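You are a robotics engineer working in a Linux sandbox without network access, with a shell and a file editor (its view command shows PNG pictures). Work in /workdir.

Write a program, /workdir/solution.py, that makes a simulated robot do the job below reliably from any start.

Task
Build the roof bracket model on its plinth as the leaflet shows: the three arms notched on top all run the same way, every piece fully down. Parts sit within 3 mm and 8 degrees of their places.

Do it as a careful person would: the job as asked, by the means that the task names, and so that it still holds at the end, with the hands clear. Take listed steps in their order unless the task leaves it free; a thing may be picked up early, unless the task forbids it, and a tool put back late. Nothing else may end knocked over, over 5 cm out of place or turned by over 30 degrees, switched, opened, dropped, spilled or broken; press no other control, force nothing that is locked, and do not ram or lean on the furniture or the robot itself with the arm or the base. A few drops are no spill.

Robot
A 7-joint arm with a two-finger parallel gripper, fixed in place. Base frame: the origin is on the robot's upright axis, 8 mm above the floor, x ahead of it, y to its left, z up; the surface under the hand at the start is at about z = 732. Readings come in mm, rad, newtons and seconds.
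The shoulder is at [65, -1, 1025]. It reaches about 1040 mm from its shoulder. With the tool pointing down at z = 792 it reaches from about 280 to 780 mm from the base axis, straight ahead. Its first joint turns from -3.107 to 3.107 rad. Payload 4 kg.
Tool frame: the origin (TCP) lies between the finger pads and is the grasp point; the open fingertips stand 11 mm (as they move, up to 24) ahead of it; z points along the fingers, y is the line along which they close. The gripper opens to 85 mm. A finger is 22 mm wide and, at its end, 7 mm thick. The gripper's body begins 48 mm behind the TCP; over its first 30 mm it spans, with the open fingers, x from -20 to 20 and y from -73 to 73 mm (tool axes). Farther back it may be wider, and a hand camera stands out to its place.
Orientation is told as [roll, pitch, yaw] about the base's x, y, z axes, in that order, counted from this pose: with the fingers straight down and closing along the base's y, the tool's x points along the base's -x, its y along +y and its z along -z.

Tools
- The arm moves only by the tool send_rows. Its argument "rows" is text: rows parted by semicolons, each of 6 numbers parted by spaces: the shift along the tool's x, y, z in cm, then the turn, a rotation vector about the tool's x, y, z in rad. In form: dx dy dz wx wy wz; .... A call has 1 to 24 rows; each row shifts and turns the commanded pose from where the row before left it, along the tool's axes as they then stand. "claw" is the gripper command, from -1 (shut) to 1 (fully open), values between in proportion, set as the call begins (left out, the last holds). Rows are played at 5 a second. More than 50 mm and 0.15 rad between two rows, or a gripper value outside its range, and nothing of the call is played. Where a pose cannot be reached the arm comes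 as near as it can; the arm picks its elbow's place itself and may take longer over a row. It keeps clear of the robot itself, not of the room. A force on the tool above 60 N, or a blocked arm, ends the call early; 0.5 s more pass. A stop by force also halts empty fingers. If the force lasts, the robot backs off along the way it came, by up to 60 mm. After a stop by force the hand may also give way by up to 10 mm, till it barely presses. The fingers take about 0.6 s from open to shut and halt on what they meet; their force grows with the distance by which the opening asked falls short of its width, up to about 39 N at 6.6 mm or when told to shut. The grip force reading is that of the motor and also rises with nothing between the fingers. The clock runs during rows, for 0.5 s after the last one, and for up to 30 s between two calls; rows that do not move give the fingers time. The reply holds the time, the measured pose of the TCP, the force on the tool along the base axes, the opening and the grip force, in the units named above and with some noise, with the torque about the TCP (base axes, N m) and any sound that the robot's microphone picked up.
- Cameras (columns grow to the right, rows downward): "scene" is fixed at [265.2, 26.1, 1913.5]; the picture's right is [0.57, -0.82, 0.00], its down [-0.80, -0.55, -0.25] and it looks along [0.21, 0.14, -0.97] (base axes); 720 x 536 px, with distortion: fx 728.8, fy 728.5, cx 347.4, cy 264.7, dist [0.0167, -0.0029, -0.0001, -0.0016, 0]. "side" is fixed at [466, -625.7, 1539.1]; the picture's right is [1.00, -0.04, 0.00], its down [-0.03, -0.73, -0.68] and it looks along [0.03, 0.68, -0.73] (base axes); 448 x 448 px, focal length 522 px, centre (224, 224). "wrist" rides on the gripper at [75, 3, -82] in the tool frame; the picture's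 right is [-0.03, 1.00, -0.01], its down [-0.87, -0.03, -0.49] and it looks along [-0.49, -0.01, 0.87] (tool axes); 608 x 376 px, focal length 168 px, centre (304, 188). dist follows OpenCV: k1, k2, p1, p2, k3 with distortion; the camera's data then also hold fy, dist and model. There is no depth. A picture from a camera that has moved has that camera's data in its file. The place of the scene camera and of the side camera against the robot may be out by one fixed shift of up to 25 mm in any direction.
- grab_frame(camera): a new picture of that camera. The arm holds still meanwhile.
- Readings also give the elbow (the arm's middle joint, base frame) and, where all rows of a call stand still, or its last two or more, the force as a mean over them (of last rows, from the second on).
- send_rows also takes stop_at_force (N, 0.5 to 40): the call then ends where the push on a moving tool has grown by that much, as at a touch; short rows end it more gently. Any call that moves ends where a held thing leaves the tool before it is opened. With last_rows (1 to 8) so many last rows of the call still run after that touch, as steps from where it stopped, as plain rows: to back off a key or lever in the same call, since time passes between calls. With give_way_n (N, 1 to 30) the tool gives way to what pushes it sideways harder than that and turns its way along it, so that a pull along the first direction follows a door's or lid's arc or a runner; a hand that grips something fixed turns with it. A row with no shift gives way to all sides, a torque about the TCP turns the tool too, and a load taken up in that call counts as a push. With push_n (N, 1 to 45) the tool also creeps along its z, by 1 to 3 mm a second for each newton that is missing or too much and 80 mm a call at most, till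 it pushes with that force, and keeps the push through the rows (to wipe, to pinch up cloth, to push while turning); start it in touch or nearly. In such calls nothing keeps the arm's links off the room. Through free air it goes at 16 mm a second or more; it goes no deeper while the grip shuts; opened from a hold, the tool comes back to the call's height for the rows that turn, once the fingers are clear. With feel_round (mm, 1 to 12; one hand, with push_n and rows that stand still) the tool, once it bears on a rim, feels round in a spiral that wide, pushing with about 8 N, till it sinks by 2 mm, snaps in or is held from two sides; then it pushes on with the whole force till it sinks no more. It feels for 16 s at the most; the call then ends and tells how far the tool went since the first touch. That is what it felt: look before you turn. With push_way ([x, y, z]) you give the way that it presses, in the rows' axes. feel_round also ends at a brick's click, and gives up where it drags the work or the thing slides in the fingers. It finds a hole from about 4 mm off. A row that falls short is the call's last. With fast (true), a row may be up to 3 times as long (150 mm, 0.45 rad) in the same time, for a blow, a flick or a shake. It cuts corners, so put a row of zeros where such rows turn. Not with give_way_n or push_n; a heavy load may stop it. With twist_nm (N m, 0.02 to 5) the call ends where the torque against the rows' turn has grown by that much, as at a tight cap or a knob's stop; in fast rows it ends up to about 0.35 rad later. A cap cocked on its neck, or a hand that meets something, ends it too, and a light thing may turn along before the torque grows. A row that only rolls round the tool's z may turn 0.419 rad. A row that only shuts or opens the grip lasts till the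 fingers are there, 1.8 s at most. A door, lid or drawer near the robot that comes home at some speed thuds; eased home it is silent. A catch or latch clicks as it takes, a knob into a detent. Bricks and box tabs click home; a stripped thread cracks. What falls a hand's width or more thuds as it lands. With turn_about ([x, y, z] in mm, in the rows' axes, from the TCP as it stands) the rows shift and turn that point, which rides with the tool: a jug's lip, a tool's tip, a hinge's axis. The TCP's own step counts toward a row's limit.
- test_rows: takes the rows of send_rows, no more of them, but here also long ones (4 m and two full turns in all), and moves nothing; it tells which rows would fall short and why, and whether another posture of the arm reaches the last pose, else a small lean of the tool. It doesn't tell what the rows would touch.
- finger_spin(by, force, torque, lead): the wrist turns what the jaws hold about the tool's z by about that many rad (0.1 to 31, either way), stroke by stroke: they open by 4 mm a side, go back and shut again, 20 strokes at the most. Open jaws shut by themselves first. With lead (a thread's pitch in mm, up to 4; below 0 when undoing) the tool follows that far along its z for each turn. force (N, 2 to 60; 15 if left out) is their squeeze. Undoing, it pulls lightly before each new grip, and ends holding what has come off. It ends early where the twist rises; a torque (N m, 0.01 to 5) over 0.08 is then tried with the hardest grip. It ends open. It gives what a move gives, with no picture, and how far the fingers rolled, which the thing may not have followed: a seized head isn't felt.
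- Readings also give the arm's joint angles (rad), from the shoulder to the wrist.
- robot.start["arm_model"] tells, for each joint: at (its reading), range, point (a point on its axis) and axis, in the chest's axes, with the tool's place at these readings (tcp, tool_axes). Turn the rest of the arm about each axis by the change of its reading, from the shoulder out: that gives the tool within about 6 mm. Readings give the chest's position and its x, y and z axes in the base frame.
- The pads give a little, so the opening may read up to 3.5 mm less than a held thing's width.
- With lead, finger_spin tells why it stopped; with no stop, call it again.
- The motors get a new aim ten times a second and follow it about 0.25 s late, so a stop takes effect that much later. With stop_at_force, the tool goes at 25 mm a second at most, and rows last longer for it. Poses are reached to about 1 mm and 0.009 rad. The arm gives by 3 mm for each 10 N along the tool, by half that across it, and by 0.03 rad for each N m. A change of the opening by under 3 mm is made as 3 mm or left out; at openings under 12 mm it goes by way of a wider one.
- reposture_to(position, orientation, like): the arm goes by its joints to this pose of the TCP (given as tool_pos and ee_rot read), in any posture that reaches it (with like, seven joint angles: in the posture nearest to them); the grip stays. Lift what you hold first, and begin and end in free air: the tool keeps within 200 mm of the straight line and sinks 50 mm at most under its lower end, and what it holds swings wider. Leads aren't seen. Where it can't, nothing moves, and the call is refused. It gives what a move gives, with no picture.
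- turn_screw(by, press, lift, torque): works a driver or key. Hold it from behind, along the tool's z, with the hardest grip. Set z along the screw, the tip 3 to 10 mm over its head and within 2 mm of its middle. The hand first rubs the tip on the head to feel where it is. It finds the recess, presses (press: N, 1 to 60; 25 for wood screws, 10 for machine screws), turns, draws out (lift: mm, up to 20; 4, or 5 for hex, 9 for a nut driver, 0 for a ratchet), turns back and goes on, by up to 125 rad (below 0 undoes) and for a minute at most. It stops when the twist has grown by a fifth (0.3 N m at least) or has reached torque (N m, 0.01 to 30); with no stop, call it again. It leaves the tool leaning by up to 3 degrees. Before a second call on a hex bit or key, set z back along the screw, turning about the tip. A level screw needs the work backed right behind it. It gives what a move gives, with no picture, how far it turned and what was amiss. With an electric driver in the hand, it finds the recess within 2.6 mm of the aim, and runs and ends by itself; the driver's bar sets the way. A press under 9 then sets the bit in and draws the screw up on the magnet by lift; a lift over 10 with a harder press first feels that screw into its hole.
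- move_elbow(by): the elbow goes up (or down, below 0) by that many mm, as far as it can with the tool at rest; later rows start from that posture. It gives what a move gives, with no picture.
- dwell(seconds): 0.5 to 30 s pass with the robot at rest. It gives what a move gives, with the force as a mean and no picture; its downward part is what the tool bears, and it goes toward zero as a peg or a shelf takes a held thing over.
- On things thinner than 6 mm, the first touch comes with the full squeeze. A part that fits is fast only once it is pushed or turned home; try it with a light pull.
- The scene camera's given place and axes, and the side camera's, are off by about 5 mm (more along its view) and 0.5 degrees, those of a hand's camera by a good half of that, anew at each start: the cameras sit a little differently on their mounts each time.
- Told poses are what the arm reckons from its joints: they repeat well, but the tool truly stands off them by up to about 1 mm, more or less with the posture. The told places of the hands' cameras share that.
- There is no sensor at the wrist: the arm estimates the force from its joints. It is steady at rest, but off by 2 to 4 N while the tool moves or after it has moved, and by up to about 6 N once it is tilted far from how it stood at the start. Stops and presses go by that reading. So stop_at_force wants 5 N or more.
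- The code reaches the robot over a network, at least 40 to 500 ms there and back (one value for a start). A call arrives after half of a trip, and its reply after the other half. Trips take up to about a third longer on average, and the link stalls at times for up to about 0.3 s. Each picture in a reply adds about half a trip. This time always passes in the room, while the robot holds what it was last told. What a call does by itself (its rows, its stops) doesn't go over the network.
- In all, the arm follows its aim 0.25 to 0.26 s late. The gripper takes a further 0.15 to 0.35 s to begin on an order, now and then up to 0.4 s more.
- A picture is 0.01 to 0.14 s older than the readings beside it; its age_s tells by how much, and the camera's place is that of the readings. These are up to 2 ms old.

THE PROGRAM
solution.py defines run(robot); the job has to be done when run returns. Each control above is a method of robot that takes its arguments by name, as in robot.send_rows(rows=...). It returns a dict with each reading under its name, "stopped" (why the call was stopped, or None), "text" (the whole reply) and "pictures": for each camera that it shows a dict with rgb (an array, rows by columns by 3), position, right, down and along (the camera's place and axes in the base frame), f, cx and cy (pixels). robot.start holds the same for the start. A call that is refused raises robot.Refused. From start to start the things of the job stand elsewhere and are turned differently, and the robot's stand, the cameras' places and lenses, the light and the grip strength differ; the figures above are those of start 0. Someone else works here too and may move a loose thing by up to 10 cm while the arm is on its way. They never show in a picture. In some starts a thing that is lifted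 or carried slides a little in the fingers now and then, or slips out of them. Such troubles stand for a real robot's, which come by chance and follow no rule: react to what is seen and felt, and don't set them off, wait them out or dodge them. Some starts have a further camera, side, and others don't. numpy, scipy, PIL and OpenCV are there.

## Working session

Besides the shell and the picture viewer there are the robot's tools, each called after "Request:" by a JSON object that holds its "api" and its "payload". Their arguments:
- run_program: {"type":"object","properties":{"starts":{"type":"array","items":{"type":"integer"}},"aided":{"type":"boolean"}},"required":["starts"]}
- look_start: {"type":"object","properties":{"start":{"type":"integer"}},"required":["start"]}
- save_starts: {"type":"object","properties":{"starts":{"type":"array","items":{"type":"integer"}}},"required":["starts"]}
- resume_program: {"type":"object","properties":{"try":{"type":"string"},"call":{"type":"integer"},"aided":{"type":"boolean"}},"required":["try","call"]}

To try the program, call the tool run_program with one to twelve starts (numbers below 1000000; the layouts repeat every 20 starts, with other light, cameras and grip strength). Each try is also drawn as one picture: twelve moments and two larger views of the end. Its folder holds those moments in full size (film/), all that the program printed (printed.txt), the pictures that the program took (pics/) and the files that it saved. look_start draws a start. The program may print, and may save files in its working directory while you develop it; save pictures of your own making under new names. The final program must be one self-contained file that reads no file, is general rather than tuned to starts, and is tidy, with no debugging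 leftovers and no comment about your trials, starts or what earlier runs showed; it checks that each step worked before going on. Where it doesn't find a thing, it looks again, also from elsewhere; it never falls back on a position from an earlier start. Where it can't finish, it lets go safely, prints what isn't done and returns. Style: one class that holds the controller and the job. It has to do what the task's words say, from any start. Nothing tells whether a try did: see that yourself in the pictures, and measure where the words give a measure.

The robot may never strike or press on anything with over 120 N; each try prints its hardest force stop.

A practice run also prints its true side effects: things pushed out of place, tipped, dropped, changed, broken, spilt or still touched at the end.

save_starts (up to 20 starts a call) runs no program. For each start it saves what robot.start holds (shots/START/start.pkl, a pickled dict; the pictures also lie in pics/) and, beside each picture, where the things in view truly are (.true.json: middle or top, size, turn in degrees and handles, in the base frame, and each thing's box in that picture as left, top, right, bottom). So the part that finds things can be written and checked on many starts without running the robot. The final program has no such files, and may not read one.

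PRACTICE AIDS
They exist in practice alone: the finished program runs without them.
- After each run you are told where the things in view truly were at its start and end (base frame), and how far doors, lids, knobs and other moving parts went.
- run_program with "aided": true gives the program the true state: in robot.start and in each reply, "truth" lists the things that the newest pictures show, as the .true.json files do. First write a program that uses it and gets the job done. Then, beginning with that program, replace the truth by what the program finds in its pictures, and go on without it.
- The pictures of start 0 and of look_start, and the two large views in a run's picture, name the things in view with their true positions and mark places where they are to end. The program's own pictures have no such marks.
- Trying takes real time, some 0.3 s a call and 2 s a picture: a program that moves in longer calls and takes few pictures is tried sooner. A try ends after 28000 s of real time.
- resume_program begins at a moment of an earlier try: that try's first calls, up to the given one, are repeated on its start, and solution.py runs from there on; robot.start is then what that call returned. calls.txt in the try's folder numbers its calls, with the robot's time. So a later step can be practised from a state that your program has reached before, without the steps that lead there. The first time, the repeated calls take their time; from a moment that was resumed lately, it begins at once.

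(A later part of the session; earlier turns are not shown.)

```bash
cd /workdir && sed -n 520,995p p2.py
```

```text
                    fresh = self.measure_again(view, colours, hidden, piece)
                    if fresh and (share > 0.85 or family(fresh.kind) == family(piece.kind)):
                        piece = fresh
                keep(piece)
        plain = colours[STONE:].max(0) > 0
        for colour in (RED, GREEN, BLUE, ORANGE):
            tried, tinted = [], surrounded(colours[colour] > 0.9, plain, 0.12)
            while spots := [spot for spot in self.patches(view, tinted & ~explained, 300, 22000)
                            if all(norm(spot - other) > 3 for other in tried)]:
                tried.append(spots[0])
                piece = self.recognise(view, colours * ~explained, hidden, colour, spots[0],
                                       self.fallen)
                if piece:
                    share, coloured = self.showing(view, colours, hidden, piece)
                    alone = all(norm(self.middle(piece) - self.middle(other)) > 18
                                for other in self.loose)
                    if share > 0.8 and coloured > 0.5 and alone:
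                        keep(piece)
            clear = surrounded(tinted & ~explained, plain * ~hidden, 0.5)
            self.hints[:0] = self.patches(view, clear, 450, 12000)

    def evidence_for(self, view, kind):
        """How well each pixel agrees with a piece of a kind being there, from -1 to 1."""
        colours, hand = colour_maps(view, self.tones), hand_mask(view)
        evidence = (2 * colours[hues_of(kind)].max(0) - 1) * ~hand
        for piece in self.model()[1:] + self.loose:
            if self.showing(view, colours, hand, piece)[0] > 0:
                region = silhouette(view, self.shape(piece.kind).solids, piece.pose, 1)
                top = 0.1 if COLOUR[piece.kind] in hues_of(kind) else 1
                evidence[region] = np.clip(evidence[region], -0.3, top)
        return evidence

    def find_fallen(self, kind, spot, views):
        """A piece that lies in any way near a spot, also on other things, or None."""
        shape, evidence = self.shape(kind), [self.evidence_for(view, kind) for view in views]
        fit = search_pose([(view, self.blockers(view)) for view in views], evidence, shape,
                          pose(spot - shape.middle), (70, 70, 35, PI, PI, PI))
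        unexplained = max((image[silhouette(view, shape.solids, fit.pose)] > 0.5).sum()
                          / (silhouette(view, shape.solids, fit.pose).sum() + 1)
                          for view, image in zip(views, evidence))
        if fit.support > 0.58 and fit.seen > 40 and unexplained > 0.3:
            return Record(**vars(fit), kind=kind, view=None, range=0)
        return None

    def look_at(self, spot, distance=170.0, unlike=()):
        """Takes a picture of a spot from a clear pose, turned away from the given poses."""
        points, options = self.surroundings(), []
        bearing, _, _, roll_now, _, _ = self.to_polar(moved(self.aim, spot - self.aim[:3, 3]))
        for extra, lean, roll in product((0, 50, 110), (0, -0.3, -0.55, 0.3),
                                         np.linspace(-2.4, 2.4, 9)):
            tool = self.from_polar(bearing, 0, 0, roll, 0, lean)
            sight = apply(tool @ self.mount, (0, -0.15 * (distance + extra), distance + extra))
            tool = moved(tool, spot - sight)
            alike = sum(max(0, 1.2 - norm(offset(tool, other)[3:])) for other in unlike)
            cost = extra / 25 + 4 * abs(lean) + abs(roll - roll_now) / 3 + 4 * alike
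            if arm := self.posture(tool):
                options.append((cost + arm.strain + self.whim(), tool))
        for _, tool in sorted(options, key=lambda option: option[0]):
            if self.clearance(tool, self.width, points, self.held) > 12:
                self.travel(tool)
                return self.look()
        raise RuntimeError("the camera can't get a view of a piece")

    def look_round(self, spot, count, distance=170.0):
        views = []
        for _ in range(count):
            views.append(self.look_at(spot, distance, [view.tool for view in views]))
        return views

    def overview(self):
        """Sweeps over the table until the plinth and the leaflet are found. Gives the views."""
        views, self.camera_fix = [], np.eye(4)
        for radius, side in self.SWEEPS:
            views += self.sweep(radius, side)
            self.measure_table_colour(views[3])
            found = self.find_plinth(views, (0.9, 0.95, 1.0, 1.05, 1.1))
            if found:
                self.plinth, self.scale = Record(kind="plinth", pose=found.pose), found.scale
                self.measure_stone_colour(found.view)
                self.calibrate([found.view], (3, 2))
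                self.calibrate(views, (9, 7, 5, 3, 2))
                self.leaflet = self.find_leaflet(views)
                if self.leaflet is not None:
                    return views
        raise RuntimeError("the plinth and the leaflet were not both found")

    def circle_plinth(self):
        """Close pictures of the plinth from all sides."""
        self.set_opening(FULL_OPEN)
        views, centre = [], self.plinth.pose[:3, 3]
        bearing, points = self.to_polar(self.plinth.pose @ self.TOOL_DOWN)[0], self.surroundings()
        for roll, height, aside, *lean in self.PLINTH_VIEWS:
            tool = self.from_polar(bearing, 0, 0, roll, *lean)
            tool = self.into_reach(moved(tool, centre - apply(tool, (15, aside, height))))
            if self.clearance(tool, FULL_OPEN, points) > 25:
                self.travel(tool)
                views.append(self.look())
        return views

    def survey(self):
        """Calibrates the hand camera on the plinth, anew if that is moved, and finds the pieces."""
        for _ in range(4):
            far = self.overview()
            close = self.circle_plinth()
            self.calibrate(far + close, (9, 7, 5, 3, 2, 1.5, 1.5))
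            if all(self.refit(self.plinth, [view], [1.5]).support > 0.4 for view in close):
                break
        else:
            raise RuntimeError("the pictures of the plinth don't agree")
        self.plan_places()
        for view in far + close:
            self.update_table(view)
        corners = self.obstacles(self.model() + self.loose)
        corners = corners[corners[:, 2] < self.table + 10, :2]
        self.work_area = ConvexHull(corners).equations

    # ------------------------------------------------------------ picking

    def holds_on(self, piece, to_build):
        """Where the pads can take a piece: the axis they close along, its width there, the spot.

        Holds to build with keep the fingers off the slot or crossing that takes the piece.
        A tipped arm is held by its upper edge, so that it can be rolled out of the fingers.
        """
        if piece.kind == "column":
            return [(axis, 44, (0, 0, 30)) for axis in (0, 1)]
        if piece.kind == "cap":
            return ([(0, 54, (0, y, 16)) for y in (-5, 5)]
                    + [(1, 54, (x, 0, 16)) for x in (-5, 5)])
        if piece.kind == "block":
            height = 14 if tilt_of(piece.pose) < 2.4 else 8
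            ends = [] if to_build else [(0, 32, (0, y, height - 1)) for y in (-5, 5)]
            return [(1, 32, (0, 0, height))] + ends
        if to_build:
            out = 34 if family(piece.kind) == "beam" else 26
            return [(1, 20, (x, 0, 23)) for x in (-out, out)]
        farthest = HALF_LENGTH[family(piece.kind)] - 30
        spots = [x for x in (-26, 26, -55, 55, -90, 90) if abs(x) < farthest]
        if tilt_of(piece.pose) < 0.8:
            return [(1, 20, (x, 0, z)) for x in spots for z in (16, 23)]
        edge = 9.5 * np.sign(piece.pose[2, 1])
        return [(2, 28, (x, edge, 14)) for x in spots] + [(1, 20, (x, 0, -1)) for x in spots]

    def grips(self, piece, to_build):
        """Ways to grip a piece where it lies, easiest first."""
        pitches = np.arange(-3, 4) * 0.14 if to_build else np.arange(-10, 11) * PI / 28
        rolls = (0,) if to_build else np.arange(-4, 5) * 0.1
        options = []
        for (axis, width, spot), way in product(self.holds_on(piece, to_build), (-1, 1)):
            closing, width = way * piece.pose[:3, axis], width * self.scale
            if piece.kind == "column" and tilt_of(piece.pose) > 0.8:
                closing = way * heading(np.arctan2(piece.pose[0, 2], -piece.pose[1, 2]))
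            if abs(closing[2]) > 0.6:
                continue
            across = heading(np.arctan2(closing[0], -closing[1]))
            above = pose(apply(piece.pose, np.array(spot) * self.scale))
            above[:3, :3] = np.c_[across, closing, np.cross(across, closing)]
            for pitch, roll, tool in self.leaning_tools(piece, above, width, pitches, rolls):
                if arm := self.posture(tool):
                    grip = inv(tool) @ piece.pose
                    cost = norm(spot[:2]) / 20 + 5 * abs(pitch) + 15 * abs(roll) + arm.strain
                    if to_build and is_bar(piece.kind):
                        cost += self.end_cost(piece.kind, grip)
                    if cost < np.inf:
                        options.append(Record(kind=piece.kind, tool=tool, width=width, grip=grip,
                                              cost=cost + self.whim()))
        return sorted(options, key=lambda option: option.cost)

    def leaning_tools(self, piece, hold, width, pitches, rolls):
        """Tool poses that lean from a hold, keep off the ground and have both pads on the piece."""
        shape = self.shape(piece.kind)
        edges = apply(piece.pose, shape.edges[:, 0])
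        flanks = [edges[side * apply(inv(hold), edges)[:, 1] > width / 2 - 2] for side in (-1, 1)]
        for pitch, roll in product(pitches, rolls):
            depth = 8 - 8 * min(abs(pitch), 0.5) + width / 2 * abs(roll)
            tool = (hold @ pose(turn=(0, pitch, 0)) @ pose(turn=(roll, 0, 0))
                    @ pose((0, 0, depth - tip_ahead(width))))
            lack = lowest(shape, piece.pose) + 3 - lowest(hand_shape(round(width + 7)), tool)
            tool = tool @ pose((0, 0, np.clip(lack / tool[2, 2], -20, 0)))
            sides = [apply(inv(tool), flank) for flank in flanks]
            if all(((abs(x) < 6) & (z < tip_ahead(width) - 3)).any() for x, _, z in
                   (side.T for side in sides)):
                yield pitch, roll, tool

    def end_cost(self, kind, grip):
        """How poorly the camera sees a held arm's end, the only mark along an upper arm."""
        high = self.shape(kind).high
        end = max(apply(grip, [high * (1, 0, 1), high * (-1, 0, 1)]), key=lambda spot: spot[0])
        _, down, along = apply(inv(self.mount), end)
        if "upper" in kind and -down > 0.94 * self.half_view * along:
            return np.inf
        return abs(end[0] - self.mount[0, 3] - 8) / 20

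    def free_grips(self, grips, points):
        """Those of the grips that the hand has room for, each with the opening to come with."""
        for grip in grips:
            for spare in (18, 7):
                grip.opening = grip.width + spare
                stages = [(grip.tool, grip.opening, None), (grip.tool, grip.width, None),
                          (grip.tool @ pose((0, 0, -30)), grip.opening, None),
                          (self.hover(grip), grip.opening, None),
                          (moved(grip.tool, 25 * UP), grip.width, None),
                          (self.lifted(grip.tool), grip.width, grip)]
                if all(self.clearance(self.into_reach(tool), width, points, held) > 2
                       for tool, width, held in stages):
                    yield grip
                    break

    def seat_for(self, grip, places, points):
        """The place and the pose on it that suit a piece so gripped best, or None."""
        options = []
        for place, turn in product(places, np.arange(0, 6, symmetry(grip.kind))):
            tool = self.plinth.pose @ place.pose @ spin(turn) @ inv(grip.grip)
            if all(self.clearance(moved(tool, rise * UP), grip.width + 8, points) > 0.5
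                   for rise in (0, 45)):
                options.append((self.posture(tool).strain, place, turn))
        return min(options, key=lambda option: option[0])[1:] if options else None

    def building_grip(self, piece, places, around, on_model):
        """A grip that takes an upright piece straight to one of the places, or None."""
        if tilt_of(piece.pose) > 0.2:
            return None
        return next((grip for grip in self.free_grips(self.grips(piece, True), around)
                     if self.seat_for(grip, places, on_model)), None)

    def hover(self, grip):
        return self.into_reach(grip.tool @ pose((-12, 0, -65)))

    def lifted(self, tool):
        return self.into_reach(moved(tool, 50 * UP))

    def rise(self):
        """Lifts the held piece straight up, slowly at first."""
        goal = self.lifted(self.aim)
        self.move(moved(self.aim, 15 * UP), step=4)
        self.move(goal, step=15, rest=1)

    def sight_from_above(self, piece, grip):
        """The piece and its pose as seen from over the grip, or None if it lies otherwise now."""
        self.set_opening(grip.opening)
        self.travel(self.hover(grip))
        view = self.look()
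        self.update_table(view)
        stray = not self.upright(piece)
        for other, turn in product(self.loose, np.arange(0, 6, symmetry(piece.kind))):
            change = offset(piece.pose, other.pose @ spin(turn))
            alike = other.kind == piece.kind or stray and family(other.kind) == family(piece.kind)
            if (alike and norm(change[:3]) < 12 and norm(change[3:]) < 0.3
                    and (other.view is view or stray and self.still_there(other, view))):
                return other, other.pose @ spin(turn)
        self.forget(piece)
        self.hints.append(self.middle(piece))
        return None

    def pick(self, piece, grip):
        """Grips a piece, checks the hold and lifts it. False if it did not lie as expected."""
        self.misses += 1
        sighting = self.sight_from_above(piece, grip)
        if sighting is None:
            return False
        piece, where = sighting
        tool = where @ inv(grip.grip)
        if self.clearance(tool, grip.opening, self.surroundings(but=piece)) < 0.5:
            return False
        self.forget(piece)
        self.hints.append(self.middle(piece))
        if (self.creep(tool @ pose((0, 0, -32)), 12, 12) and self.creep(tool @ pose((0, 0, -6)), 9)
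                and self.still_there(piece, self.look()) and self.creep(tool, 9)):
            self.set_opening(grip.width - 7)
            if abs(self.width - grip.width) < 4:
                hold = self.squared(piece.kind, inv(self.tool) @ where)
                self.held = Record(kind=piece.kind, width=self.width, grip=hold, anchor=hold,
                                   changes=[], support=0.75, slid=False)
                self.rise()
                self.measure_held(self.look())
                self.misses -= 1
                return True
            self.set_opening(grip.opening)
        self.move(tool @ pose((0, 0, -32)), self.hover(grip))
        self.update_table(self.look())
        self.shaken = apart(tool, self.plinth.pose) < 150
        return False

    def still_there(self, piece, view):
        fit = fit_pose([(view, self.blockers(view))], self.shape(piece.kind), piece.pose,
                       (1, 1, 0.5, 0.01, 0.01, 0.03))
        return fit.support > 0.45

    def squared(self, kind, grip):
        """A piece's pose in the tool frame once the pads have centred and squared it."""
        if kind != "column":
            axis = grip[:3, np.abs(grip[1, :3]).argmax()]
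            grip = moved(grip, turn=np.cross(axis * np.sign(axis[1]), (0, 1, 0)))
        return moved(grip, (0, -apply(grip, 14 * self.scale * UP)[1], 0))

    def let_go(self, opening):
        """Opens the fingers and draws the hand back."""
        self.held = None
        self.set_opening(opening)
        self.move(self.into_reach(self.aim @ pose((0, 0, -25))), step=10)
        self.move(self.into_reach(moved(self.aim, 35 * UP)))

    def beyond_work(self, points):
        """How far the points reach beyond the area that the things of the job first took up."""
        return (np.array(points)[:, :2] @ self.work_area[:, :2].T + self.work_area[:, 2]).max()

    def free_spots(self, near, taken):
        """Open spots of the table within easy reach and away from the model, nearest first."""
        spots = [np.r_[self.shoulder[:2], self.table] + radius * heading(bearing)
                 for radius in range(360, 661, 30) for bearing in np.arange(-PI, PI, 30 / radius)]
        spots = [spot for spot in spots if norm(spot - self.plinth.pose[:3, 3]) > 205
                 and self.beyond_work([spot]) < -25
                 and norm(taken[:, :2] - spot[:2], axis=1).min() > 55]
        return sorted(spots, key=lambda spot: norm(spot - near))

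    def lies_for(self, kind, now):
        """The turns in which a piece so posed may be laid down, most upright first."""
        tilt = tilt_of(now)
        turns = [turn for turn in resting_turns(kind) if norm(turn) < tilt + 0.2]
        if is_bar(kind) and tilt > 0.8:
            turns.append((round(tilt / (PI / 2)) * PI / 2 - self.ROLL_OVER, 0, 0))
        return sorted(turns, key=norm)

    def drop_for(self, grip, turn):
        """How high over the table a piece so turned has to be let go, for the hand's sake."""
        tool = resting_pose(self.shape(grip.kind), turn, 0, np.zeros(3)) @ inv(grip.grip)
        if tool[2, 2] > -0.4:
            return np.inf
        return max(0, 1 - lowest(hand_shape(round(grip.width + 4)), tool))

    def parking(self, grip, start, turn, points):
        """A tool pose that lays a piece so gripped down in the open, so turned, or None."""
        shape, low = self.shape(grip.kind), points[points[:, 2] < self.table + 40]
        twins = np.arange(0, 6, symmetry(grip.kind)) if any(turn) else [0]
        turns = [offset(np.eye(4), pose(turn=turn) @ spin(twin))[3:] for twin in twins]
        turns = [turn for turn in turns if self.drop_for(grip, turn) < 5]
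        for turn, spot in product(turns, self.free_spots(start[:3, 3], low) if turns else []):
            options, drop = [], self.drop_for(grip, turn)
            for yaw in np.arange(0, 2 * PI, PI / 8):
                where = resting_pose(shape, turn, yaw, spot + drop * UP)
                tool = where @ inv(grip.grip)
                arm = self.posture(tool)
                if (arm and self.beyond_work(apply(where, shape.corners)) < 0
                        and box_distance(apply(inv(where), low), shape.low, shape.high) > 30):
                    options.append((arm.strain + norm(offset(start, tool)[3:]) / 5, tool))
            for _, tool in sorted(options, key=lambda option: option[0])[:4]:
                backs = [tool, moved(tool, -30 * tool[:3, 2] * (1, 1, 0) + 3 * UP)]
                ends = [tool] + [self.into_reach(back @ pose((0, 0, -30))) for back in backs]
                if (min(self.clearance(end, grip.width + 4, points) for end in ends) > 0.5
                        and self.route(self.lifted(start), self.lifted(tool), grip.width, grip,
                                       points)):
                    return tool
        return None

    def set_down(self):
        """Puts the held piece down on a free spot of the table, as upright as the grip allows."""
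        held, points = self.held, self.surroundings()
        start = moved(self.aim, -50 * UP)
        for turn in self.lies_for(held.kind, self.tool @ held.grip):
            tool = self.parking(held, start, turn, points)
            if tool is not None:
                break
        else:
            self.release()
            return
        self.travel(self.lifted(tool))
        if self.creep(moved(tool, 5 * UP), 8):
            self.creep(moved(tool, -8 * UP), 6, 1)
        piece = Record(kind=held.kind, pose=tool @ held.grip, range=np.inf, view=None)
        self.hints.append(self.middle(piece))
        if turn in resting_turns(held.kind):
            self.loose.append(piece)
            self.let_go(held.width + 10)
        else:
            self.roll_over()
        self.update_table(self.look_at(self.middle(piece)))

    def release(self):
        """Lowers what the hand holds until it touches, in the open if it can, and lets go."""
        if not self.held:
            return
        points, attitude = self.surroundings(), self.to_polar(self.aim)[2:]
        for spot in self.free_spots(self.aim[:3, 3], points)[:12]:
            goal = self.from_polar(*self.to_polar(pose(spot) @ self.TOOL_DOWN)[:2], *attitude)
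            if way := self.route(self.aim, self.into_reach(goal), self.width, self.held, points):
                self.move(*way, rest=1)
                break
        self.creep(self.into_reach(moved(self.aim, (self.table - self.aim[2, 3]) * UP)), 12)
        self.lose(self.held.kind, self.tool[:3, 3])
        self.let_go(self.held.width + 10)

    def roll_over(self):
        """Lets go of an arm that leans on an edge, so that it falls upright behind the fingers."""
        back = -self.tool[:3, 2] * (1, 1, 0)
        width, self.held = self.held.width, None
        self.set_opening(width + 3.5)
        self.creep(moved(self.aim, 28 * back + 3 * UP), 15, 2)
        self.let_go(width + 3.5)

    def shifting_grip(self, piece):
        """A grip with which a piece can be laid in the open, as upright as may be, or None."""
        points = self.surroundings(but=piece)
        grips = list(self.free_grips(self.grips(piece, False), points))
        for turn, grip in product(self.lies_for(piece.kind, piece.pose), grips):
            held = Record(kind=grip.kind, width=grip.width, grip=self.squared(grip.kind, grip.grip))
            if self.parking(held, grip.tool, turn, points) is not None:
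                return grip
        return None

    def ways_to_drag(self, piece):
        """Tool poses that touch a piece from above, each with a pull away from the model."""
        shape, others = self.shape(piece.kind), self.surroundings(but=piece)
        edges, touches, options = apply(piece.pose, shape.edges[:, 0]), [], []
        away = np.arctan2(*(self.middle(piece) - self.plinth.pose[:3, 3])[1::-1])
        for lean, side, roll in product(np.arange(7) / 5, np.arange(-5, 6) / 3, range(4)):
            tool = (spin(away + side) @ pose(turn=(0, lean, 0)) @ spin(roll * PI / 2)
                    @ self.TOOL_DOWN)
            tips = apply(tool, box((-11, 11), (-7, 7), [tip_ahead(0)]))
            touches.append((3 * lean + abs(side) / 2,
                            moved(tool, -tips[tips[:, 2] < tips[:, 2].min() + 1].mean(0))))
        for along, veer in product((-24, 24) if is_bar(piece.kind) else (0,), np.arange(-2, 3) / 2):
            spot, pull = apply(piece.pose, shape.middle + (along, 0, 0)), 55 * heading(away + veer)
            spot[2] = edges[norm((edges - spot)[:, :2], axis=1) < 22, 2].max(initial=spot[2])
            ends = [moved(piece.pose, share * pull + 3 * UP) for share in (0.4, 1)]
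            trouble = sum(box_distance(apply(inv(end), others), shape.low, shape.high) < 1
                          for end in ends) + ramp(self.beyond_work([spot + pull]), 0, 90)
            options += [(5 * trouble + abs(veer) + cost + self.whim(), moved(tool, spot), pull)
                        for cost, tool in touches]
        return [option[1:] for option in sorted(options, key=lambda option: option[0])]

    def drag(self, piece):
        """Presses the shut fingers on a piece and draws it from the model. False if it can't."""
        points = self.surroundings(but=piece)
        if lowest(self.shape(piece.kind), piece.pose) > self.table + 40:
            return False
        for tool, pull in self.ways_to_drag(piece):
            start = self.into_reach(tool @ pose((0, 0, -45)))
            stages = [start] + [moved(tool, shift) for shift in (-UP, pull, pull + 30 * UP)]
            if all(self.clearance(stage, 0, points) > 1.5 for stage in stages):
                self.set_opening(0)
                self.travel(start)
                self.forget(piece)
                self.lose(piece.kind, self.middle(piece) + pull)
                if self.creep(moved(tool, 5 * UP), 8):
                    self.creep(moved(tool, -6 * UP), 6, 1)
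                    self.creep(moved(self.tool, -1.5 * UP), 15)
                    self.move(moved(self.aim, pull), step=4, stop_at_force=20)
                self.move(self.into_reach(self.aim @ pose((0, 0, -30))), step=10)
                self.shaken = True
                return True
        return False

    def shift_piece(self, piece):
        """Moves a piece that is tipped or far off into the open, or else one that hems it in."""
        shape = self.shape(piece.kind)

        def gap(other):
            skin = apply(inv(piece.pose) @ other.pose, self.shape(other.kind).skin)
            return box_distance(skin, shape.low, shape.high) - (other is piece)

        by_model = gap(self.plinth) < 60
        if by_model and self.whim() > 2 and self.drag(piece):
            return
        for other in sorted(self.loose, key=gap):
            if gap(other) < 28 and (grip := self.shifting_grip(other)):
                if self.pick(other, grip):
                    self.set_down()
                return
        if not (by_model and self.drag(piece)):
            self.forget(piece)
            self.hints.append(self.middle(piece))
            raise RuntimeError(f"the hand can't get at the {piece.kind}")

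    # ------------------------------------------------------------ building

    def plan_places(self):
```

```bash
cd /workdir && sed -n 995,1500p p2.py
```

```text
    def plan_places(self):
        """Lists the leaflet's steps, with each piece's pose on the plinth."""
        steps, level = [], SEAT["plinth"]
        for kind in ("column", "cap"):
            steps.append([(kind, 0, 0, level)])
            level += SEAT[kind]
        for tier in HALF_LENGTH:
            steps += [[("lower " + tier, 0, 0, level)], [("upper " + tier, PI / 2, 0, level)]]
            if tier in PEG_AT:
                level += SEAT[tier]
                steps.append([("block", i * PI / 2, PEG_AT[tier], level) for i in range(4)])
                level += SEAT["block"]
        self.places = [Record(step=number, kind=kind, piece=None, play=0.033,
                              pose=spin(yaw) @ pose(self.scale * np.array([out, 0, height])))
                       for number, step in enumerate(steps) for kind, yaw, out, height in step]

    def bearers(self, place):
        """The pieces that carry and guide the piece at a place."""
        back = 2 if place.kind == "block" or "upper" in place.kind else 1
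        return [other.piece for other in self.places
                if place.step - back <= other.step < place.step] or [self.plinth]

    def seat_pose(self, place, height=0):
        """Where a piece has to pass at a height, given how the pieces under it really sit.

        An upper arm first finds its partner's notch and then draws it into line with the slots.
        """
        nominal = self.plinth.pose @ place.pose
        under = [inv(nominal) @ piece.pose for piece in self.bearers(place)]
        if place.kind == "block":
            arm = max(under, key=lambda each: abs(each[0, 0]))
            peg = apply(arm, (np.sign(arm[0, 0]) * norm(place.pose[:2, 3]), 0, 28))
            shift, yaw = peg[:2], wrap(yaw_of(arm), PI)
        elif len(under) < 4:
            shift, yaw = apply(under[0], 30 * UP)[:2], wrap(yaw_of(under[0]), PI / 2)
            play = 0.04 if place.kind == "cap" else 0.008
            yaw -= np.clip(yaw, -play, play)
        else:
            spots = np.array([apply(each, 18 * UP) for each in under[:4]])
            spots = spots[np.argsort(spots[:, 0])]
            shift = np.array([spots[1:3, 0].mean(), spots[[0, 3], 1].mean()])
            yaw = np.arctan2(*(spots[3] - spots[0])[1::-1])
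        if "upper" in place.kind:
            notch = apply(under[-1], 20 * UP)
            share = 0.5 if "short" in place.kind else 0.1 + 0.8 * ramp(height / self.scale, 10, 15)
            shift = np.array([notch[0], share * notch[1] + (1 - share) * shift[1]])
        return nominal @ pose(np.r_[shift, height], yaw * UP)

    def refit(self, piece, views, reaches=(3, 2, 1.5, 1.5)):
        """Fits a piece of the model to pictures, close to where it is thought to be."""
        sights = [(view, self.blockers(view, but=piece)) for view in views]
        spread = 1, 1, 0.3 if piece.kind == "block" else 1, 1e-4, 1e-4, 0.03
        return fit_pose(sights, self.shape(piece.kind), piece.pose, spread, reaches)

    def measure_bearers(self, place, views):
        for piece in self.bearers(place):
            fit = self.refit(piece, views)
            if fit.support > 0.45:
                piece.pose = fit.pose
            elif fit.seen > 40:
                raise RuntimeError(f"the {piece.kind} is not where it was")

    def measure_held(self, view):
        """Measures how the piece sits in the fingers. False if it has slid since last seen.

        The light shifts the edges along the pads as a small slide would, so they count
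        little unless they show that an arm has clearly swung. For the same reason a shift
        along the line of sight is believed only as far as one across it goes with it.
        """
        held, shape = self.held, self.shape(self.held.kind)
        evidence = self.evidence_for(view, held.kind)
        view = Record(**vars(view) | dict(camera=inv(view.tool) @ view.camera, tool=pose()))
        sights, twist = [(view, [])], 0.05 if held.kind == "column" else 0.005
        area = abs(evidence[silhouette(view, shape.solids, held.grip)]).sum() + 1

        def merit(fit):
            return fit.support + evidence[silhouette(view, shape.solids, fit.pose)].sum() / area

        def swung(start):
            return fit_pose(sights, shape, start, (1.5, 0.5, 1.5, 0.003, 0.07, twist),
                            (5, 4, 3, 2, 2), pivot=(0, 0, 0))

        starts = [offset(held.anchor, held.grip)[0]]
        if is_bar(held.kind) and not held.changes:
            starts += [-2.5, 2.5]
        fits = [fit_pose(sights, shape, moved(held.anchor, (ahead, 0, 0)),
                         (1.5, 0.5, 1.5, 0.003, 0.015, twist), (4, 3, 2, 2), (1, 0.1, 1))
                for ahead in starts]
        fit = near = max(
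            fits, key=lambda fit: merit(fit) - largest_shift(shape, held.grip, fit.pose) / 50)
        if is_bar(held.kind):
            swing = swung(fit.pose)
            if abs(offset(held.anchor, swing.pose)[4]) > 0.038:
                fit = swung(swing.pose)
        else:
            shift, sight = offset(held.anchor, fit.pose)[:3], offset(view.camera, fit.pose)[:3]
            sight /= norm(sight)
            depth, across = shift @ sight, norm(np.cross(shift, sight))
            fit.pose = moved(fit.pose, (np.clip(depth, -across, across) - depth) * sight)
        if fit.support < held.support - 0.1:
            far = search_pose(sights, [evidence], shape, held.anchor,
                              (25, 0.6, 25, 0.006, 0.6, 2 * twist))
            if merit(far) > merit(fit) + 0.3:
                fit = far
        if fit.support < 0.3 or (fit.support < 0.5 and merit(fit) < 0.8):
            raise RuntimeError(f"the {held.kind} sits askew in the fingers")
        if fit is not near:
            held.anchor, held.changes, held.slid = fit.pose, [], True
        steady = largest_shift(shape, held.grip, fit.pose) < 2 + shape.radius / 100
        held.changes = (held.changes if steady else []) + [offset(held.anchor, fit.pose)]
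        held.grip = moved(held.anchor, *np.median(held.changes, axis=0).reshape(2, 3))
        held.support = fit.support
        return steady

    def look_past(self, place, above):
        """Pictures of a place from either side of the held piece, taken as they are asked for."""
        ahead, points = self.held.grip[0, 3], self.surroundings()
        shifts = [(ahead - 60, 32, 0), (ahead - 25, -32, 0)] if is_bar(place.kind) else [
            (-62, 0, 0), (-35, 0, 0)]
        tools = [self.into_reach(moved(above, above[:3, :3] @ shift * (1, 1, 0)))
                 for shift in shifts]
        tools = [tool for tool in tools if self.clearance(tool, self.width, points, self.held) > 6]
        for tool in tools or [above]:
            self.travel(tool)
            yield self.look()

    def line_up(self, places):
        """Brings the held piece to just above a place. Gives the place and the piece's turn."""
        kind = self.held.kind
        for _ in range(5):
            choice = self.seat_for(self.held, places, self.surroundings())
            if choice is None:
                break
            place, turn = choice
            high, views = self.depth(kind) + (36 if "upper" in kind else 25), []
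            for view in self.look_past(place, self.tool_over(place, turn, high)):
                views.append(view)
                if not self.measure_held(view):
                    break
            else:
                self.measure_bearers(place, views)
                self.move(self.tool_over(place, turn, high), step=12)
                if all(self.creep(self.tool_over(place, turn, self.depth(kind) + gap))
                       for gap in (14, 6)):
                    views.append(self.look())
                    if self.measure_held(views[-1]):
                        self.measure_bearers(place, views)
                        return choice
                self.rise()
        raise RuntimeError(f"the {kind} can't be lined up as it is held")

    def depth(self, kind):
        """How far a piece sinks from where it first meets the model."""
        return self.scale * (14 if "upper" in kind else SINK[family(kind)])

    def tool_over(self, place, turn, height, pull=0.15):
        """The tool pose with the piece so high over its seat, drawn towards its proper place."""
        seat = self.seat_pose(place, height)
        astray = offset(seat, self.plinth.pose @ place.pose)
        seat = moved(seat, np.clip(astray[:3], -pull, pull) * (1, 1, 0),
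                     np.clip(astray[5], -pull / 60, pull / 60) * UP)
        return seat @ spin(turn) @ inv(self.held.grip)

    def feel_down(self, place, turn, height):
        """Lowers the held piece to a height, feeling to each side if it catches in the middle."""
        for ahead, aside in self.FEEL_SHIFTS:
            shift = apply(spin(yaw_of(self.tool)), (ahead, aside, 0))
            self.creep(moved(self.tool_over(place, turn, self.depth(place.kind) + 1), shift))
            if self.sink(moved(self.tool_over(place, turn, height), shift), 7):
                return True
            self.move(moved(self.tool, 2 * UP), step=1)
        return False

    def enter_blocks(self, place, turn, rim):
        """Dips an arm into its blocks' slots; they give way too easily for a stop by force."""
        if not self.settle(self.tool_over(place, turn, rim + 1.5), lever=80):
            return False
        free = self.push
        return (self.sink(self.tool_over(place, turn, rim - 4.5), 6)
                and self.push < max(free, 0) + 2.8 + 0.4 * self.misses)

    def lower_home(self, place, turn):
        """Lowers the held piece onto its seat. False if it caught on the way.

        A push off the middle tips the model, so an arm is brought to just over its seat
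        and a block halfway down its peg; their weight does the rest.
        """
        kind, rim = place.kind, self.scale * SINK[family(place.kind)]
        if not self.creep(self.tool_over(place, turn, self.depth(kind) + 3)):
            return False
        if kind == "block":
            return (self.settle(self.tool_over(place, turn, rim + 0.3))
                    and self.creep(self.tool_over(place, turn, rim / 2 + 0.8), 5))
        if family(kind) in ("long", "beam"):
            entered = (("lower" in kind or self.feel_down(place, turn, rim + 1))
                       and self.enter_blocks(place, turn, rim))
        else:
            entered = self.feel_down(place, turn, rim - 4.5)
        doubt = 2.5 * self.held.slid
        if entered:
            height, force = (0.8 + doubt, 5) if is_bar(kind) else (-4, 7)
            self.creep(self.tool_over(place, turn, height, pull=0.5), force, 1)
        return entered and self.tool[2, 3] < self.tool_over(place, turn, 3 + doubt)[2, 3]

    def put_on(self, places):
        """Lines the held piece up, lowers it home, lets go and checks how it sits."""
        held = self.held
        for _ in range(2):
            place, turn = self.line_up(places)
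            if self.lower_home(place, turn):
                place.piece = Record(kind=held.kind, pose=self.seat_pose(place))
                self.let_go(held.width + 9)
                self.inspect(place)
                return
            self.misses += 1
            self.rise()
        raise RuntimeError(f"the {held.kind} does not go down")

    def askew_blocks(self):
        """The places whose blocks have turned on their pegs and still lie open."""
        return [place for place in self.places
                if place.kind == "block" and place.piece and not self.is_covered(place)
                and abs(offset(self.seat_pose(place), place.piece.pose)[5]) > place.play]

    def pinch_into(self, place, goal, spare):
        """Brings a piece of the model into a pose by closing the fingers on it there."""
        wanted = Record(kind=place.kind, pose=moved(goal, 2 * UP))
        points = self.surroundings(but=place.piece)
        for grip in self.free_grips(self.grips(wanted, True), points):
            if self.clearance(grip.tool, grip.width + spare, points) > 0.5:
                self.set_opening(grip.width + spare)
                self.travel(moved(grip.tool, 30 * UP))
                if self.creep(moved(grip.tool, 6 * UP)) and self.settle(grip.tool):
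                    self.set_opening(grip.width - 1)
                self.let_go(grip.width + 9)
                return

    def square_block(self, place):
        """Turns a block along its arm."""
        place.play += 0.008
        seat = self.seat_pose(place)
        self.pinch_into(place, moved(seat, offset(seat, place.piece.pose)[:3] * (0.5, 0.5, 0)), 9)
        self.inspect(place)

    def about_column(self, angle):
        return self.plinth.pose @ spin(angle) @ inv(self.plinth.pose)

    def twist(self):
        """How far the topmost arms stand turned from the leaflet's places."""
        turns = [offset(self.plinth.pose @ place.pose, place.piece.pose)[5]
                 for place in self.places if place.piece and is_bar(place.kind)]
        return np.mean(turns[-2:]) if len(turns) > 1 else 0.0

    def is_twisted(self):
        return abs(self.twist()) > self.twist_play

    def untwist(self):
        """Turns the model back on its tenons, by its topmost piece."""
        self.twist_play += 0.002
        place = [place for place in self.places if place.piece][-1]
        back = self.about_column(np.clip(-1.2 * self.twist(), -0.044, 0.044))
        self.pinch_into(place, back @ place.piece.pose, 16)
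        self.shaken = True

    def is_covered(self, place):
        """Whether a later piece of the model rests on the one at a place."""
        skin = apply(place.pose, self.shape(place.kind).skin)
        return any(box_distance(apply(inv(other.pose), skin), self.shape(other.kind).low,
                                self.shape(other.kind).high) < 1
                   for other in self.places if other.piece and other.step > place.step)

    def is_seated(self, place, views):
        """Whether the views show a piece fully down in its place; None if they hardly show it."""
        piece, shape = place.piece, self.shape(place.kind)
        sights = [(view, self.blockers(view, but=piece)) for view in views]
        fits = [fit_pose(sights, shape, piece.pose @ spin(turn), (1.5, 1.5, 0.4, 1e-4, 1e-4, 0.06))
                for turn in ((0, -0.2, 0.2) if place.kind == "block" else (0,))]
        level = max(fits, key=lambda fit: fit.score)
        if level.seen < 40:
            return None
        if max(self.own_colour(view, blockers, piece) for view, blockers in sights) < 0.4:
            return False
        free = fit_pose(sights, shape, level.pose, (3, 3, 3, 0.1, 0.1, 0.1))
        fit = free if free.support > level.support + 0.2 else level
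        astray = apply(inv(self.seat_pose(place)) @ fit.pose, shape.corners) - shape.corners
        if fit.support < 0.48 or astray[:, 2].max() > 3.5 or norm(astray.mean(0)[:2]) > 4:
            return False
        piece.pose = level.pose
        return True

    def own_colour(self, view, blockers, piece):
        """How much of its colour a piece shows where nothing stands in front of it."""
        points, eye = apply(piece.pose, self.shape(piece.kind).core), view.camera[:3, 3]
        for faces, where in blockers + [(hand_shape(round(view.width)).faces, view.tool)]:
            points = points[~shadowed(faces, apply(inv(where), points), apply(inv(where), eye))]
        pixels = project(view, points)
        pixels = pixels[in_picture(view, pixels)]
        if len(pixels) < 4:
            return 0.0
        tint = colour_maps(view, self.tones)[hues_of(piece.kind)].max(0)
        return sample(tint, pixels[None]).mean()

    def inspect(self, place):
        """Checks a piece just put on; one that sits wrong counts as loose again."""
        views = [self.look()]
        if self.is_seated(place, views):
            return
        spot = self.middle(place.piece)
        views += self.look_round(spot, 2)
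        if not self.is_seated(place, views):
            place.piece = None
            self.lose(place.kind, spot)
            raise RuntimeError(f"the {place.kind} does not sit in its place")

    def check_model(self):
        """Strikes off pieces that left their places, and counts those that fell into theirs."""
        top = max(self.middle(piece)[2] for piece in self.model())
        views = self.look_round(np.r_[self.plinth.pose[:2, 3], top], 3, 220)
        self.follow_plinth(views)
        self.follow_twist(views)
        for place in reversed(self.places):
            if place.piece and not self.is_covered(place) and self.is_seated(place, views) is False:
                self.lose(place.kind, self.middle(place.piece))
                place.piece = None
        for place in self.next_places():
            if place.kind in self.unseen():
                place.piece = Record(kind=place.kind, pose=self.seat_pose(place))
                if not self.is_seated(place, views):
                    place.piece = None
        for view in views:
            self.update_table(view)

    def follow_plinth(self, views):
        """Finds the plinth anew, and with it the model, if it has been moved."""
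        sights = [(view, self.blockers(view, but=self.plinth)) for view in views]
        shape, spread = self.shape("plinth"), (3, 3, 0.1, 1e-4, 1e-4, 0.05)
        fit = fit_pose(sights, shape, self.plinth.pose, spread)
        if fit.support < 0.5 and (found := self.find_plinth(views, [round(self.scale, 4)])):
            guess = moved(found.pose, (self.table - found.pose[2, 3]) * UP)
            fit = fit_pose(sights, shape, guess, spread)
        turn = yaw_of(fit.pose) - yaw_of(self.plinth.pose)
        now = fit.pose @ spin(wrap(turn, PI / 2) - turn)
        if fit.support >= 0.5 and largest_shift(shape, self.plinth.pose, now) > 3:
            change = now @ inv(self.plinth.pose)
            for piece in self.model():
                piece.pose = change @ piece.pose

    def follow_twist(self, views):
        """Finds how far a knock has turned the pieces over the column on their tenons."""
        crown = self.model()[2:]

        def score(angle):
            back = self.about_column(-angle)
            turned = [Record(**vars(view) | dict(camera=back @ view.camera, tool=back @ view.tool))
                      for view in views]
            return sum(self.refit(piece, turned, [2]).score for piece in crown[-6:])

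        change = self.about_column(max(0.02 * np.arange(-8, 9), key=score))
        for piece in crown:
            piece.pose = change @ piece.pose
        for piece in crown[-6:]:
            if (fit := self.refit(piece, views)).support > 0.45:
                piece.pose = fit.pose

    def make_room(self):
        """Shifts one piece that the growing model would put out of the hand's way."""
        blocks = sorted((piece for piece in self.loose if piece.kind == "block"),
                        key=lambda piece: apart(piece.pose, self.plinth.pose))
        waiting = self.waiting()
        pairs = list(zip(blocks, [place for place in waiting if place.kind == "block"]))
        pairs += [(piece, place) for piece in self.loose for place in waiting
                  if is_bar(piece.kind) and place.kind == "upper " + family(piece.kind)]
        for piece, place in pairs:
            if place.step <= waiting[0].step + 1 or apart(piece.pose, self.plinth.pose) > 200:
                continue
            future = [other for other in self.planned(place.step) if other.place is not place]
            points = self.obstacles([self.plinth] + future)
            if next(self.free_grips(self.grips(piece, True), points), None) is None:
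                self.shift_piece(piece)
                return True
        return False

    def unseen(self):
        """The kinds of which fewer pieces are known than the model still needs."""
        needed = [place.kind for place in self.waiting()]
        known = [piece.kind for piece in self.loose + [self.held] if piece]
        lacking = Counter(map(family, needed)) - Counter(map(family, known))
        return [kind for kind in dict.fromkeys(needed) if family(kind) in lacking]

    def follow_hints(self):
        """Looks closely where a piece fell, then where something unexplained showed."""
        visited = []
        while self.hints and self.unseen() and len(visited) < 5:
            spot = self.hints.pop()
            if self.beyond_work([spot]) < 130 and all(norm(spot - other) > 30 for other in visited):
                visited.append(spot)
                spot = np.r_[spot[:2], max(spot[2], self.table + 20)]
                views = self.look_round(spot, 3, 190)
                for view in views:
                    self.update_table(view)
                found = [self.find_fallen(kind, spot, views) for kind in self.unseen()]
                if any(found):
                    self.loose.append(max(filter(None, found), key=lambda piece: piece.score))

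    def search(self):
        """Looks for the pieces that are not accounted for, in the end all over the table."""
        self.follow_hints()
        for radius, side in self.SWEEPS:
            if self.unseen():
                for view in self.sweep(radius, side):
                    self.update_table(view)
                    if not self.unseen():
                        break
                self.follow_hints()
        if self.unseen():
            self.vain_effort += 5
            raise RuntimeError(f"the {self.unseen()[0]} can't be found")

    def candidates(self, kind):
        """Loose pieces that may be of a kind, the likeliest and nearest to the model first."""
        pieces = [piece for piece in self.loose if piece.kind == kind
                  or family(piece.kind) == family(kind) and piece.range > self.CLOSE_RANGE]
        return sorted(pieces, key=lambda piece: (piece.kind != kind,
                                                 apart(piece.pose, self.plinth.pose)))

    def add_piece(self):
        """Fetches the next piece of the leaflet and puts it on, or first makes that possible."""
        places = self.next_places()
        kind = places[0].kind
        if not self.candidates(kind):
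            self.loose = [piece for piece in self.loose if family(piece.kind) != family(kind)]
        elif not self.make_room():
            piece = self.candidates(kind)[0]
            around = self.surroundings(but=piece)
            grip = self.building_grip(piece, places, around, self.obstacles(self.model()))
            if piece.kind != kind or (grip is None and piece.range > self.CLOSE_RANGE):
                self.update_table(self.look_at(self.middle(piece)))
                piece.range = self.CLOSE_RANGE
            elif grip is None:
                self.shift_piece(piece)
            elif self.pick(piece, grip):
                self.put_on(places)

    def advance(self):
        """Sets right whatever is amiss, or else goes on with the model."""
        self.top_step = max([self.top_step] + [place.step for place in self.next_places()])
        if not self.unseen():
            self.hints = []
        if self.shaken:
            self.shaken = False
            self.check_model()
        elif self.held:
            self.set_down()
        elif self.unseen():
            self.search()
        elif strays := [piece for piece in self.loose if not self.upright(piece)]:
            self.shift_piece(max(strays, key=lambda piece: self.middle(piece)[2]))
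        elif self.is_twisted():
            self.untwist()
        elif askew := self.askew_blocks():
            self.square_block(askew[0])
        else:
            self.add_piece()

    def build(self):
        """Works on until the model is whole or a long row of attempts has brought nothing."""
        most = 0
        while (self.waiting() or self.shaken or self.is_twisted()) and self.vain_effort < 36:
            try:
                self.advance()
            except (RuntimeError, self.robot.Refused) as trouble:
                self.shaken, self.misses = True, self.misses + 1
                print(f"Setback: {trouble}.")
            self.vain_effort += 1
            if len(self.model()) > most:
                most, self.vain_effort, self.misses = len(self.model()), 0, 0

    def withdraw(self):
        """Takes the hand up and away from the model."""
        bearing, radius, height, roll, *_ = self.to_polar(self.aim)
        height = max(height, self.table + 340)
        self.travel(self.into_reach(self.from_polar(bearing, min(radius, 450), height, roll)))

    def run(self):
        for stage in (self.survey, self.build, self.release, self.withdraw):
            try:
                stage()
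            except (RuntimeError, self.robot.Refused) as trouble:
                print(f"Stopped: {trouble}.")
        if self.waiting() or not self.places:
            missing = ", ".join(place.kind for place in self.waiting())
            print(f"Not built: {missing or 'the whole model'}.")
        elif self.is_twisted():
            print("All pieces are on, but the model stands turned on its plinth.")
        else:
            print("The model is built.")


def run(robot):
    Builder(robot).run()
```

```bash
cd /workdir && cat t2.py hooks.py dev.py lg.sh cl.py ov.py | head -220; ls runs | tail -14
```

```text
# offline: state before a look -> Builder
from ov import *
exec(open('p2.py').read())
def at(run,call,when='before'):
    d,rec=load(run);L=min(rec['looks'],key=lambda L:abs(L['call']-call));S=L[when]
    if S['leaflet'] is None or L['who'][0]=='survey' or L['who'][1]=='survey':S=dict(next(x for x in rec['looks'] if x['before']['loose'])['before'],loose=[])
    b=Builder(Fake(d,rec));b.scale,b.table,b.camera_fix,b.tones,b.leaflet=S['scale'],S['table'],S['fix'],S['colour'],S['leaflet']
    if isinstance(b.tones,np.ndarray):b.tones=Record(table=b.tones,stone=np.float32([.9,1,1.1]))
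    b.plinth=Record(**S['model'][0]);b.plan_places()
    for p in S['model'][1:]:
        min((q for q in b.places if q.kind==p['kind']),key=lambda q:norm((b.plinth.pose@q.pose-p['pose'])[:3,3])).piece=Record(**p)
    b.loose=[Record(**p,range=400,view=None,support=0) for p in S['loose']]
    b.held=S['held'] and Record(**S['held'],width=L['width']);b.tool=b.aim=L['tool'];b.width=L['width'];b.mount=inv(L['tool'])@L['told']
    b.half_view=L['centre'][1]/L['focal'];X=b.obstacles(b.model()+b.loose);b.work_area=ConvexHull(X[X[:,2]<b.table+10,:2]).equations
    return b,mkview(d,L,S['fix']),L
for n in 'untwist drag square_block survey pick put_on set_down shift_piece search look_at check_model line_up'.split():
    if hasattr(Builder, n): trace(n)
@after('calibrate')
def _(b, views, *a):
    yield
    log('cal', len(views), pv(b.plinth.pose), 'scale', round(b.scale, 4), 'fix', dv(np.eye(4), b.camera_fix), vs_truth(b, b.plinth))
@after('survey')
def _(b):
    yield
    for p in b.loose: log(' ', short(p), 'sup', p.support, 'rng', round(p.range), vs_truth(b, p))
@after('pick')
def _(b, piece, grip):
    r = yield
    if r: log('picked w', b.width, 'exp', grip.width, 'grip', dv(grip.grip, b.held.grip), 'q3', b.joints[2])
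    else: log('not picked')
@after('measure_held')
def _(b, view):
    g = b.held.grip.copy()
    r = yield
    log('held' if r else 'SLID', dv(g, b.held.grip), vs_truth(b, Record(kind=b.held.kind, pose=view.tool @ b.held.grip)))
@after('measure_bearers')
def _(b, place, views):
    old = [p.pose.copy() for p in b.bearers(place)]
    yield
    log('bearers', *[dv(o, p.pose) for o, p in zip(old, b.bearers(place))])
@after('settle')
def _(b, goal, *a, **k):
    r = yield
    log('settled', r, len(b.lags), dv(goal, b.tool))
@after('let_go')
def _(b, *a):
    h = b.held and Record(kind=b.held.kind, pose=b.tool @ b.held.grip)
    if h: log('at release', dv(b.plinth.pose, h.pose), vs_truth(b, h))
    yield
@after('inspect')
def _(b, place):
    yield
    if place.piece: log('inspected', dv(b.plinth.pose @ place.pose, place.piece.pose), 'nominal z', place.pose[2, 3], vs_truth(b, place.piece))
@after('find_fallen')
def _(b, kind, spot, views):
    r = yield
    log('fallen', kind, spot, r and (short(r), round(r.support, 2), vs_truth(b, r)))
@after('lower_home')
def _(b, place, turn):
    n = len(DEV.calls)
    r = yield
    k = sum(1 for c in DEV.calls[n:] if not isinstance(c[2], str) and c[2].get('stopped')) - (r and place.kind in ('cap', 'column'))
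    if k > 0: log('CATCH ' * k, place.kind)
    log('home', r, place.kind, 'push', b.push)
@after('enter_blocks')
def _(b, place, turn, rim):
    r = yield
    log('entered' if r else 'EARS', place.kind, 'push', b.push, dv(b.tool_over(place, turn, rim - 4.5), b.tool))
@after('follow_twist')
def _(b, views):
    t = b.twist()
    yield
    log('twist', np.degrees(t), np.degrees(b.twist()))


# ================= development harness (not part of the final program)
import pickle, copy, sys, time, traceback
LOG = open(globals().get('LOGNAME', 'log.txt'), 'w')
DEV = Record(calls=[], looks=[], t=0, truth={}, depth=0, b=None)
def log(*a):
    print(f'[{len(DEV.calls)} {DEV.t:.0f}s]' + ' ' * DEV.depth, *[np.round(x, 2).tolist() if isinstance(x, (np.ndarray, float)) else x for x in a], file=LOG, flush=True)
def pv(M):
    return f"({M[0,3]:.1f},{M[1,3]:.1f},{M[2,3]:.1f} y{np.degrees(yaw_of(M)):.1f} t{np.degrees(tilt_of(M)):.1f})"
def dv(A, B):
    o = offset(np.eye(4), inv(A) @ B)
    return "[%.2f %.2f %.2f | %.2f %.2f %.2f]" % (*o[:3], *np.degrees(o[3:]))
def strip(r):
    r = dict(r)
    r['pictures'] = {k: {a: b for a, b in v.items() if a != 'rgb'} for k, v in (r.get('pictures') or {}).items()}
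    return r
class Proxy:
    def __init__(s, robot):
        s.robot, s.start, s.Refused = robot, robot.start, robot.Refused
    def __getattr__(s, name):
        def call(**kw):
            try:
                r = getattr(s.robot, name)(**kw)
            except s.Refused as e:
                DEV.calls.append((name, kw, str(e))); log('REFUSED', name, e); raise
            DEV.calls.append((name, kw, strip(r))); DEV.t = r.get('t', DEV.t)
            if r.get('truth'): DEV.truth = r['truth']
            if r.get('stopped'): log('STOP', r['stopped'][:70], r.get('tool_pos'), r.get('wrist_force'))
            for line in r.get('text', '').split('\n'):
                if 'sound' in line or 'heard' in line: log('SOUND', line)
            return r
        return call
def short(x):
    if isinstance(x, Record):
        return getattr(x, 'kind', 'rec') + (pv(x.pose) if hasattr(x, 'pose') else pv(x.tool) if hasattr(x, 'tool') else '')
    if isinstance(x, np.ndarray): return pv(x) if x.shape == (4, 4) else str(np.round(x, 1)) if x.size < 8 else 'arr'
    if isinstance(x, list): return f'list{len(x)}'
    return str(x)[:40]
def trace(name):
    f = getattr(Builder, name)
    def g(s, *a, **k):
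        log(name, *[short(x) for x in a]); DEV.depth += 1
        try: return f(s, *a, **k)
        except RuntimeError as e:
            log('!!', name, e); raise
        finally: DEV.depth -= 1
    setattr(Builder, name, g)
def vs_truth(b, p):
    if not DEV.truth: return ''
    m = b.middle(p); t = min(DEV.truth, key=lambda t: norm(t['centre'] - m))
    if norm(t['centre'] - m) > 25: return 'T?'
    return f"T[{t['name'][:11]} {np.round(m - t['centre'], 1).tolist()} y{np.degrees(wrap(yaw_of(p.pose) - np.radians(t['yaw']), PI / 2)):.1f} t{t['tilt']}]"
def after(name):
    def deco(h):
        if not hasattr(Builder, name): return
        f = getattr(Builder, name)
        def g(s, *a, **k):
            gen = h(s, *a, **k); next(gen)
            r = f(s, *a, **k)
            try: gen.send(r)
            except StopIteration: pass
            return r
        setattr(Builder, name, g)
    return deco
def state(b):
    cp = lambda p: dict(kind=p.kind, pose=p.pose.copy())
    return dict(loose=[cp(p) for p in b.loose], model=[cp(p) for p in b.model()], scale=b.scale, table=b.table, fix=b.camera_fix.copy(), colour=copy.copy(b.tones),
                held=b.held and dict(kind=b.held.kind, grip=b.held.grip.copy()), leaflet=b.leaflet)
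@after('look')
def _(b):
    if DEV.looks: DEV.looks[-1]['after'] = state(b)
    v = yield
    v.call = len(DEV.calls)
    who = [f.name for f in traceback.extract_stack() if hasattr(Builder, f.name)][-2:]
    DEV.looks.append(dict(call=v.call, who=who, told=v.told, tool=v.tool, width=v.width, focal=v.focal, centre=v.centre, before=state(b), truth=DEV.truth))
exec(HOOKS)
def run(robot):
    b = DEV.b = Builder(Proxy(robot)); t0 = time.process_time()
    try:
        b.run()
    except Exception:
        log(traceback.format_exc()); print(traceback.format_exc()[-300:])
    finally:
        if DEV.looks: DEV.looks[-1]['after'] = state(b)
        log('END cpu', time.process_time() - t0, 'looks', len(DEV.looks))
        pickle.dump(dict(start=strip(robot.start), calls=DEV.calls, looks=DEV.looks), open(globals().get('RECNAME', 'rec.pkl'), 'wb'))
#!/bin/sh
# lg.sh RUN from to : brief log
awk -F'[[ ]' -v a=$2 -v b=$3 '$2>=a && $2<=b' runs/$1/log.txt | grep -v "look_at\|  held \|bearers\|line_up list\|put_on list\|settled\|picked w\|!! put_on\|!! shift_piece the.*slipped" | sed 's/ T\[.*//; s/ [0-9]*s\]/]/' | cut -c1-${4:-110} | uniq -f1 | head -${5:-30}
# cl.py RUN a b [name]: calls with the truth of things near the tool
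from ov import *
d,rec=load(sys.argv[1]);last=set()
for c in range(int(sys.argv[2]),int(sys.argv[3])+1):
    n,k,r=rec['calls'][c-1]
    if n!='send_rows':print(c,n);continue
    now={(t['name'][:9],*map(int,t['centre']),round(t['yaw']),t['tilt']) for t in r.get('truth',[])}
    print(c,len(k['rows'].split(';')),*[f"{a[0]}{b:.1f}" for a,b in k.items() if a!='rows'],*r['tool_pos'],'w',r['grip_width'],'F',*r['wrist_force'],'STOP' if r['stopped'] else '',*[' '.join(map(str,x))+';' for x in sorted(now-last) if last and (len(sys.argv)<5 or sys.argv[4] in x[0])][:4]);last=now
# python3 ov.py RUN cols scale [crop=..] [before|raw] calls... : overlays of the program's beliefs -> v/a.png
import sys
from replay import *
exec(open('p1.py').read())
def mkview(d,L,fix):
    rgb=img(d,L['call']);image=rgb.astype(np.float32)
    return Record(rgb=rgb,contrast=contrast_of(rgb),focal=L['focal'],centre=L['centre'],told=L['told'],camera=L['told']@fix,tool=L['tool'],width=L['width'],call=L['call'])
def draw(v,items,scale,sc,crop=None,raw=False):
    im=cv2.resize(v.rgb[...,::-1],None,fx=sc,fy=sc,interpolation=cv2.INTER_CUBIC)
    for i,(k,P,c) in enumerate([] if raw else items):
        e=find_edges(v,shape_of(k,round(scale,4)),P,[(shape_of(k2,round(scale,4)).faces,P2) for j,(k2,P2,_) in enumerate(items) if j!=i],1)
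        if e:
            u=((project(v,e.spots)+.5)*sc-.5).round().astype(int);im[u[:,1],u[:,0]]=c
    if crop:im=im[int(crop[1]*sc):int(crop[3]*sc),int(crop[0]*sc):int(crop[2]*sc)]
    return im.copy()
def sheet(ims,cols,out='a'):
    while len(ims)%cols:ims.append(ims[0]*0)
    cv2.imwrite(f'v/{out}.png',np.vstack([np.hstack(ims[i:i+cols]) for i in range(0,len(ims),cols)]))
if __name__=='__main__':
    d,rec=load(sys.argv[1]);cols,sc=int(sys.argv[2]),float(sys.argv[3]);a=sys.argv[4:];crop=None;when='after';raw=False
    if a[0].startswith('crop='):crop=[int(x) for x in a.pop(0)[5:].split(',')]
    if a[0]=='before':when=a.pop(0)
    if a[0]=='raw':raw=a.pop(0)
    ims=[]
    for c in map(int,a):
        L=min(rec['looks'],key=lambda L:abs(L['call']-c));S=L[when];v=mkview(d,L,S['fix'])
        items=[(p['kind'],p['pose'],(255,255,0)) for p in S['loose']]+[(p['kind'],p['pose'],(0,255,255)) for p in S['model']]
        H=L['before']['held'] and (S['held'] or L['before']['held'])
        if H:items.append((H['kind'],v.tool@H['grip'],(255,0,255)))
        im=draw(v,items,S['scale'],sc,crop,raw);cv2.putText(im,f"{L['call']} {L['who'][-1]}",(3,14),0,.5,(255,255,255),1);ims.append(im)
    sheet(ims,cols)
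s01_start0
s01_start1
s01_start2
s01_start3
s02_start13
s02_start14
s02_start3
s02_start5
s03_start6
s03_start9
s41_start3
s41_start7
s42_start5
s42_start9
```

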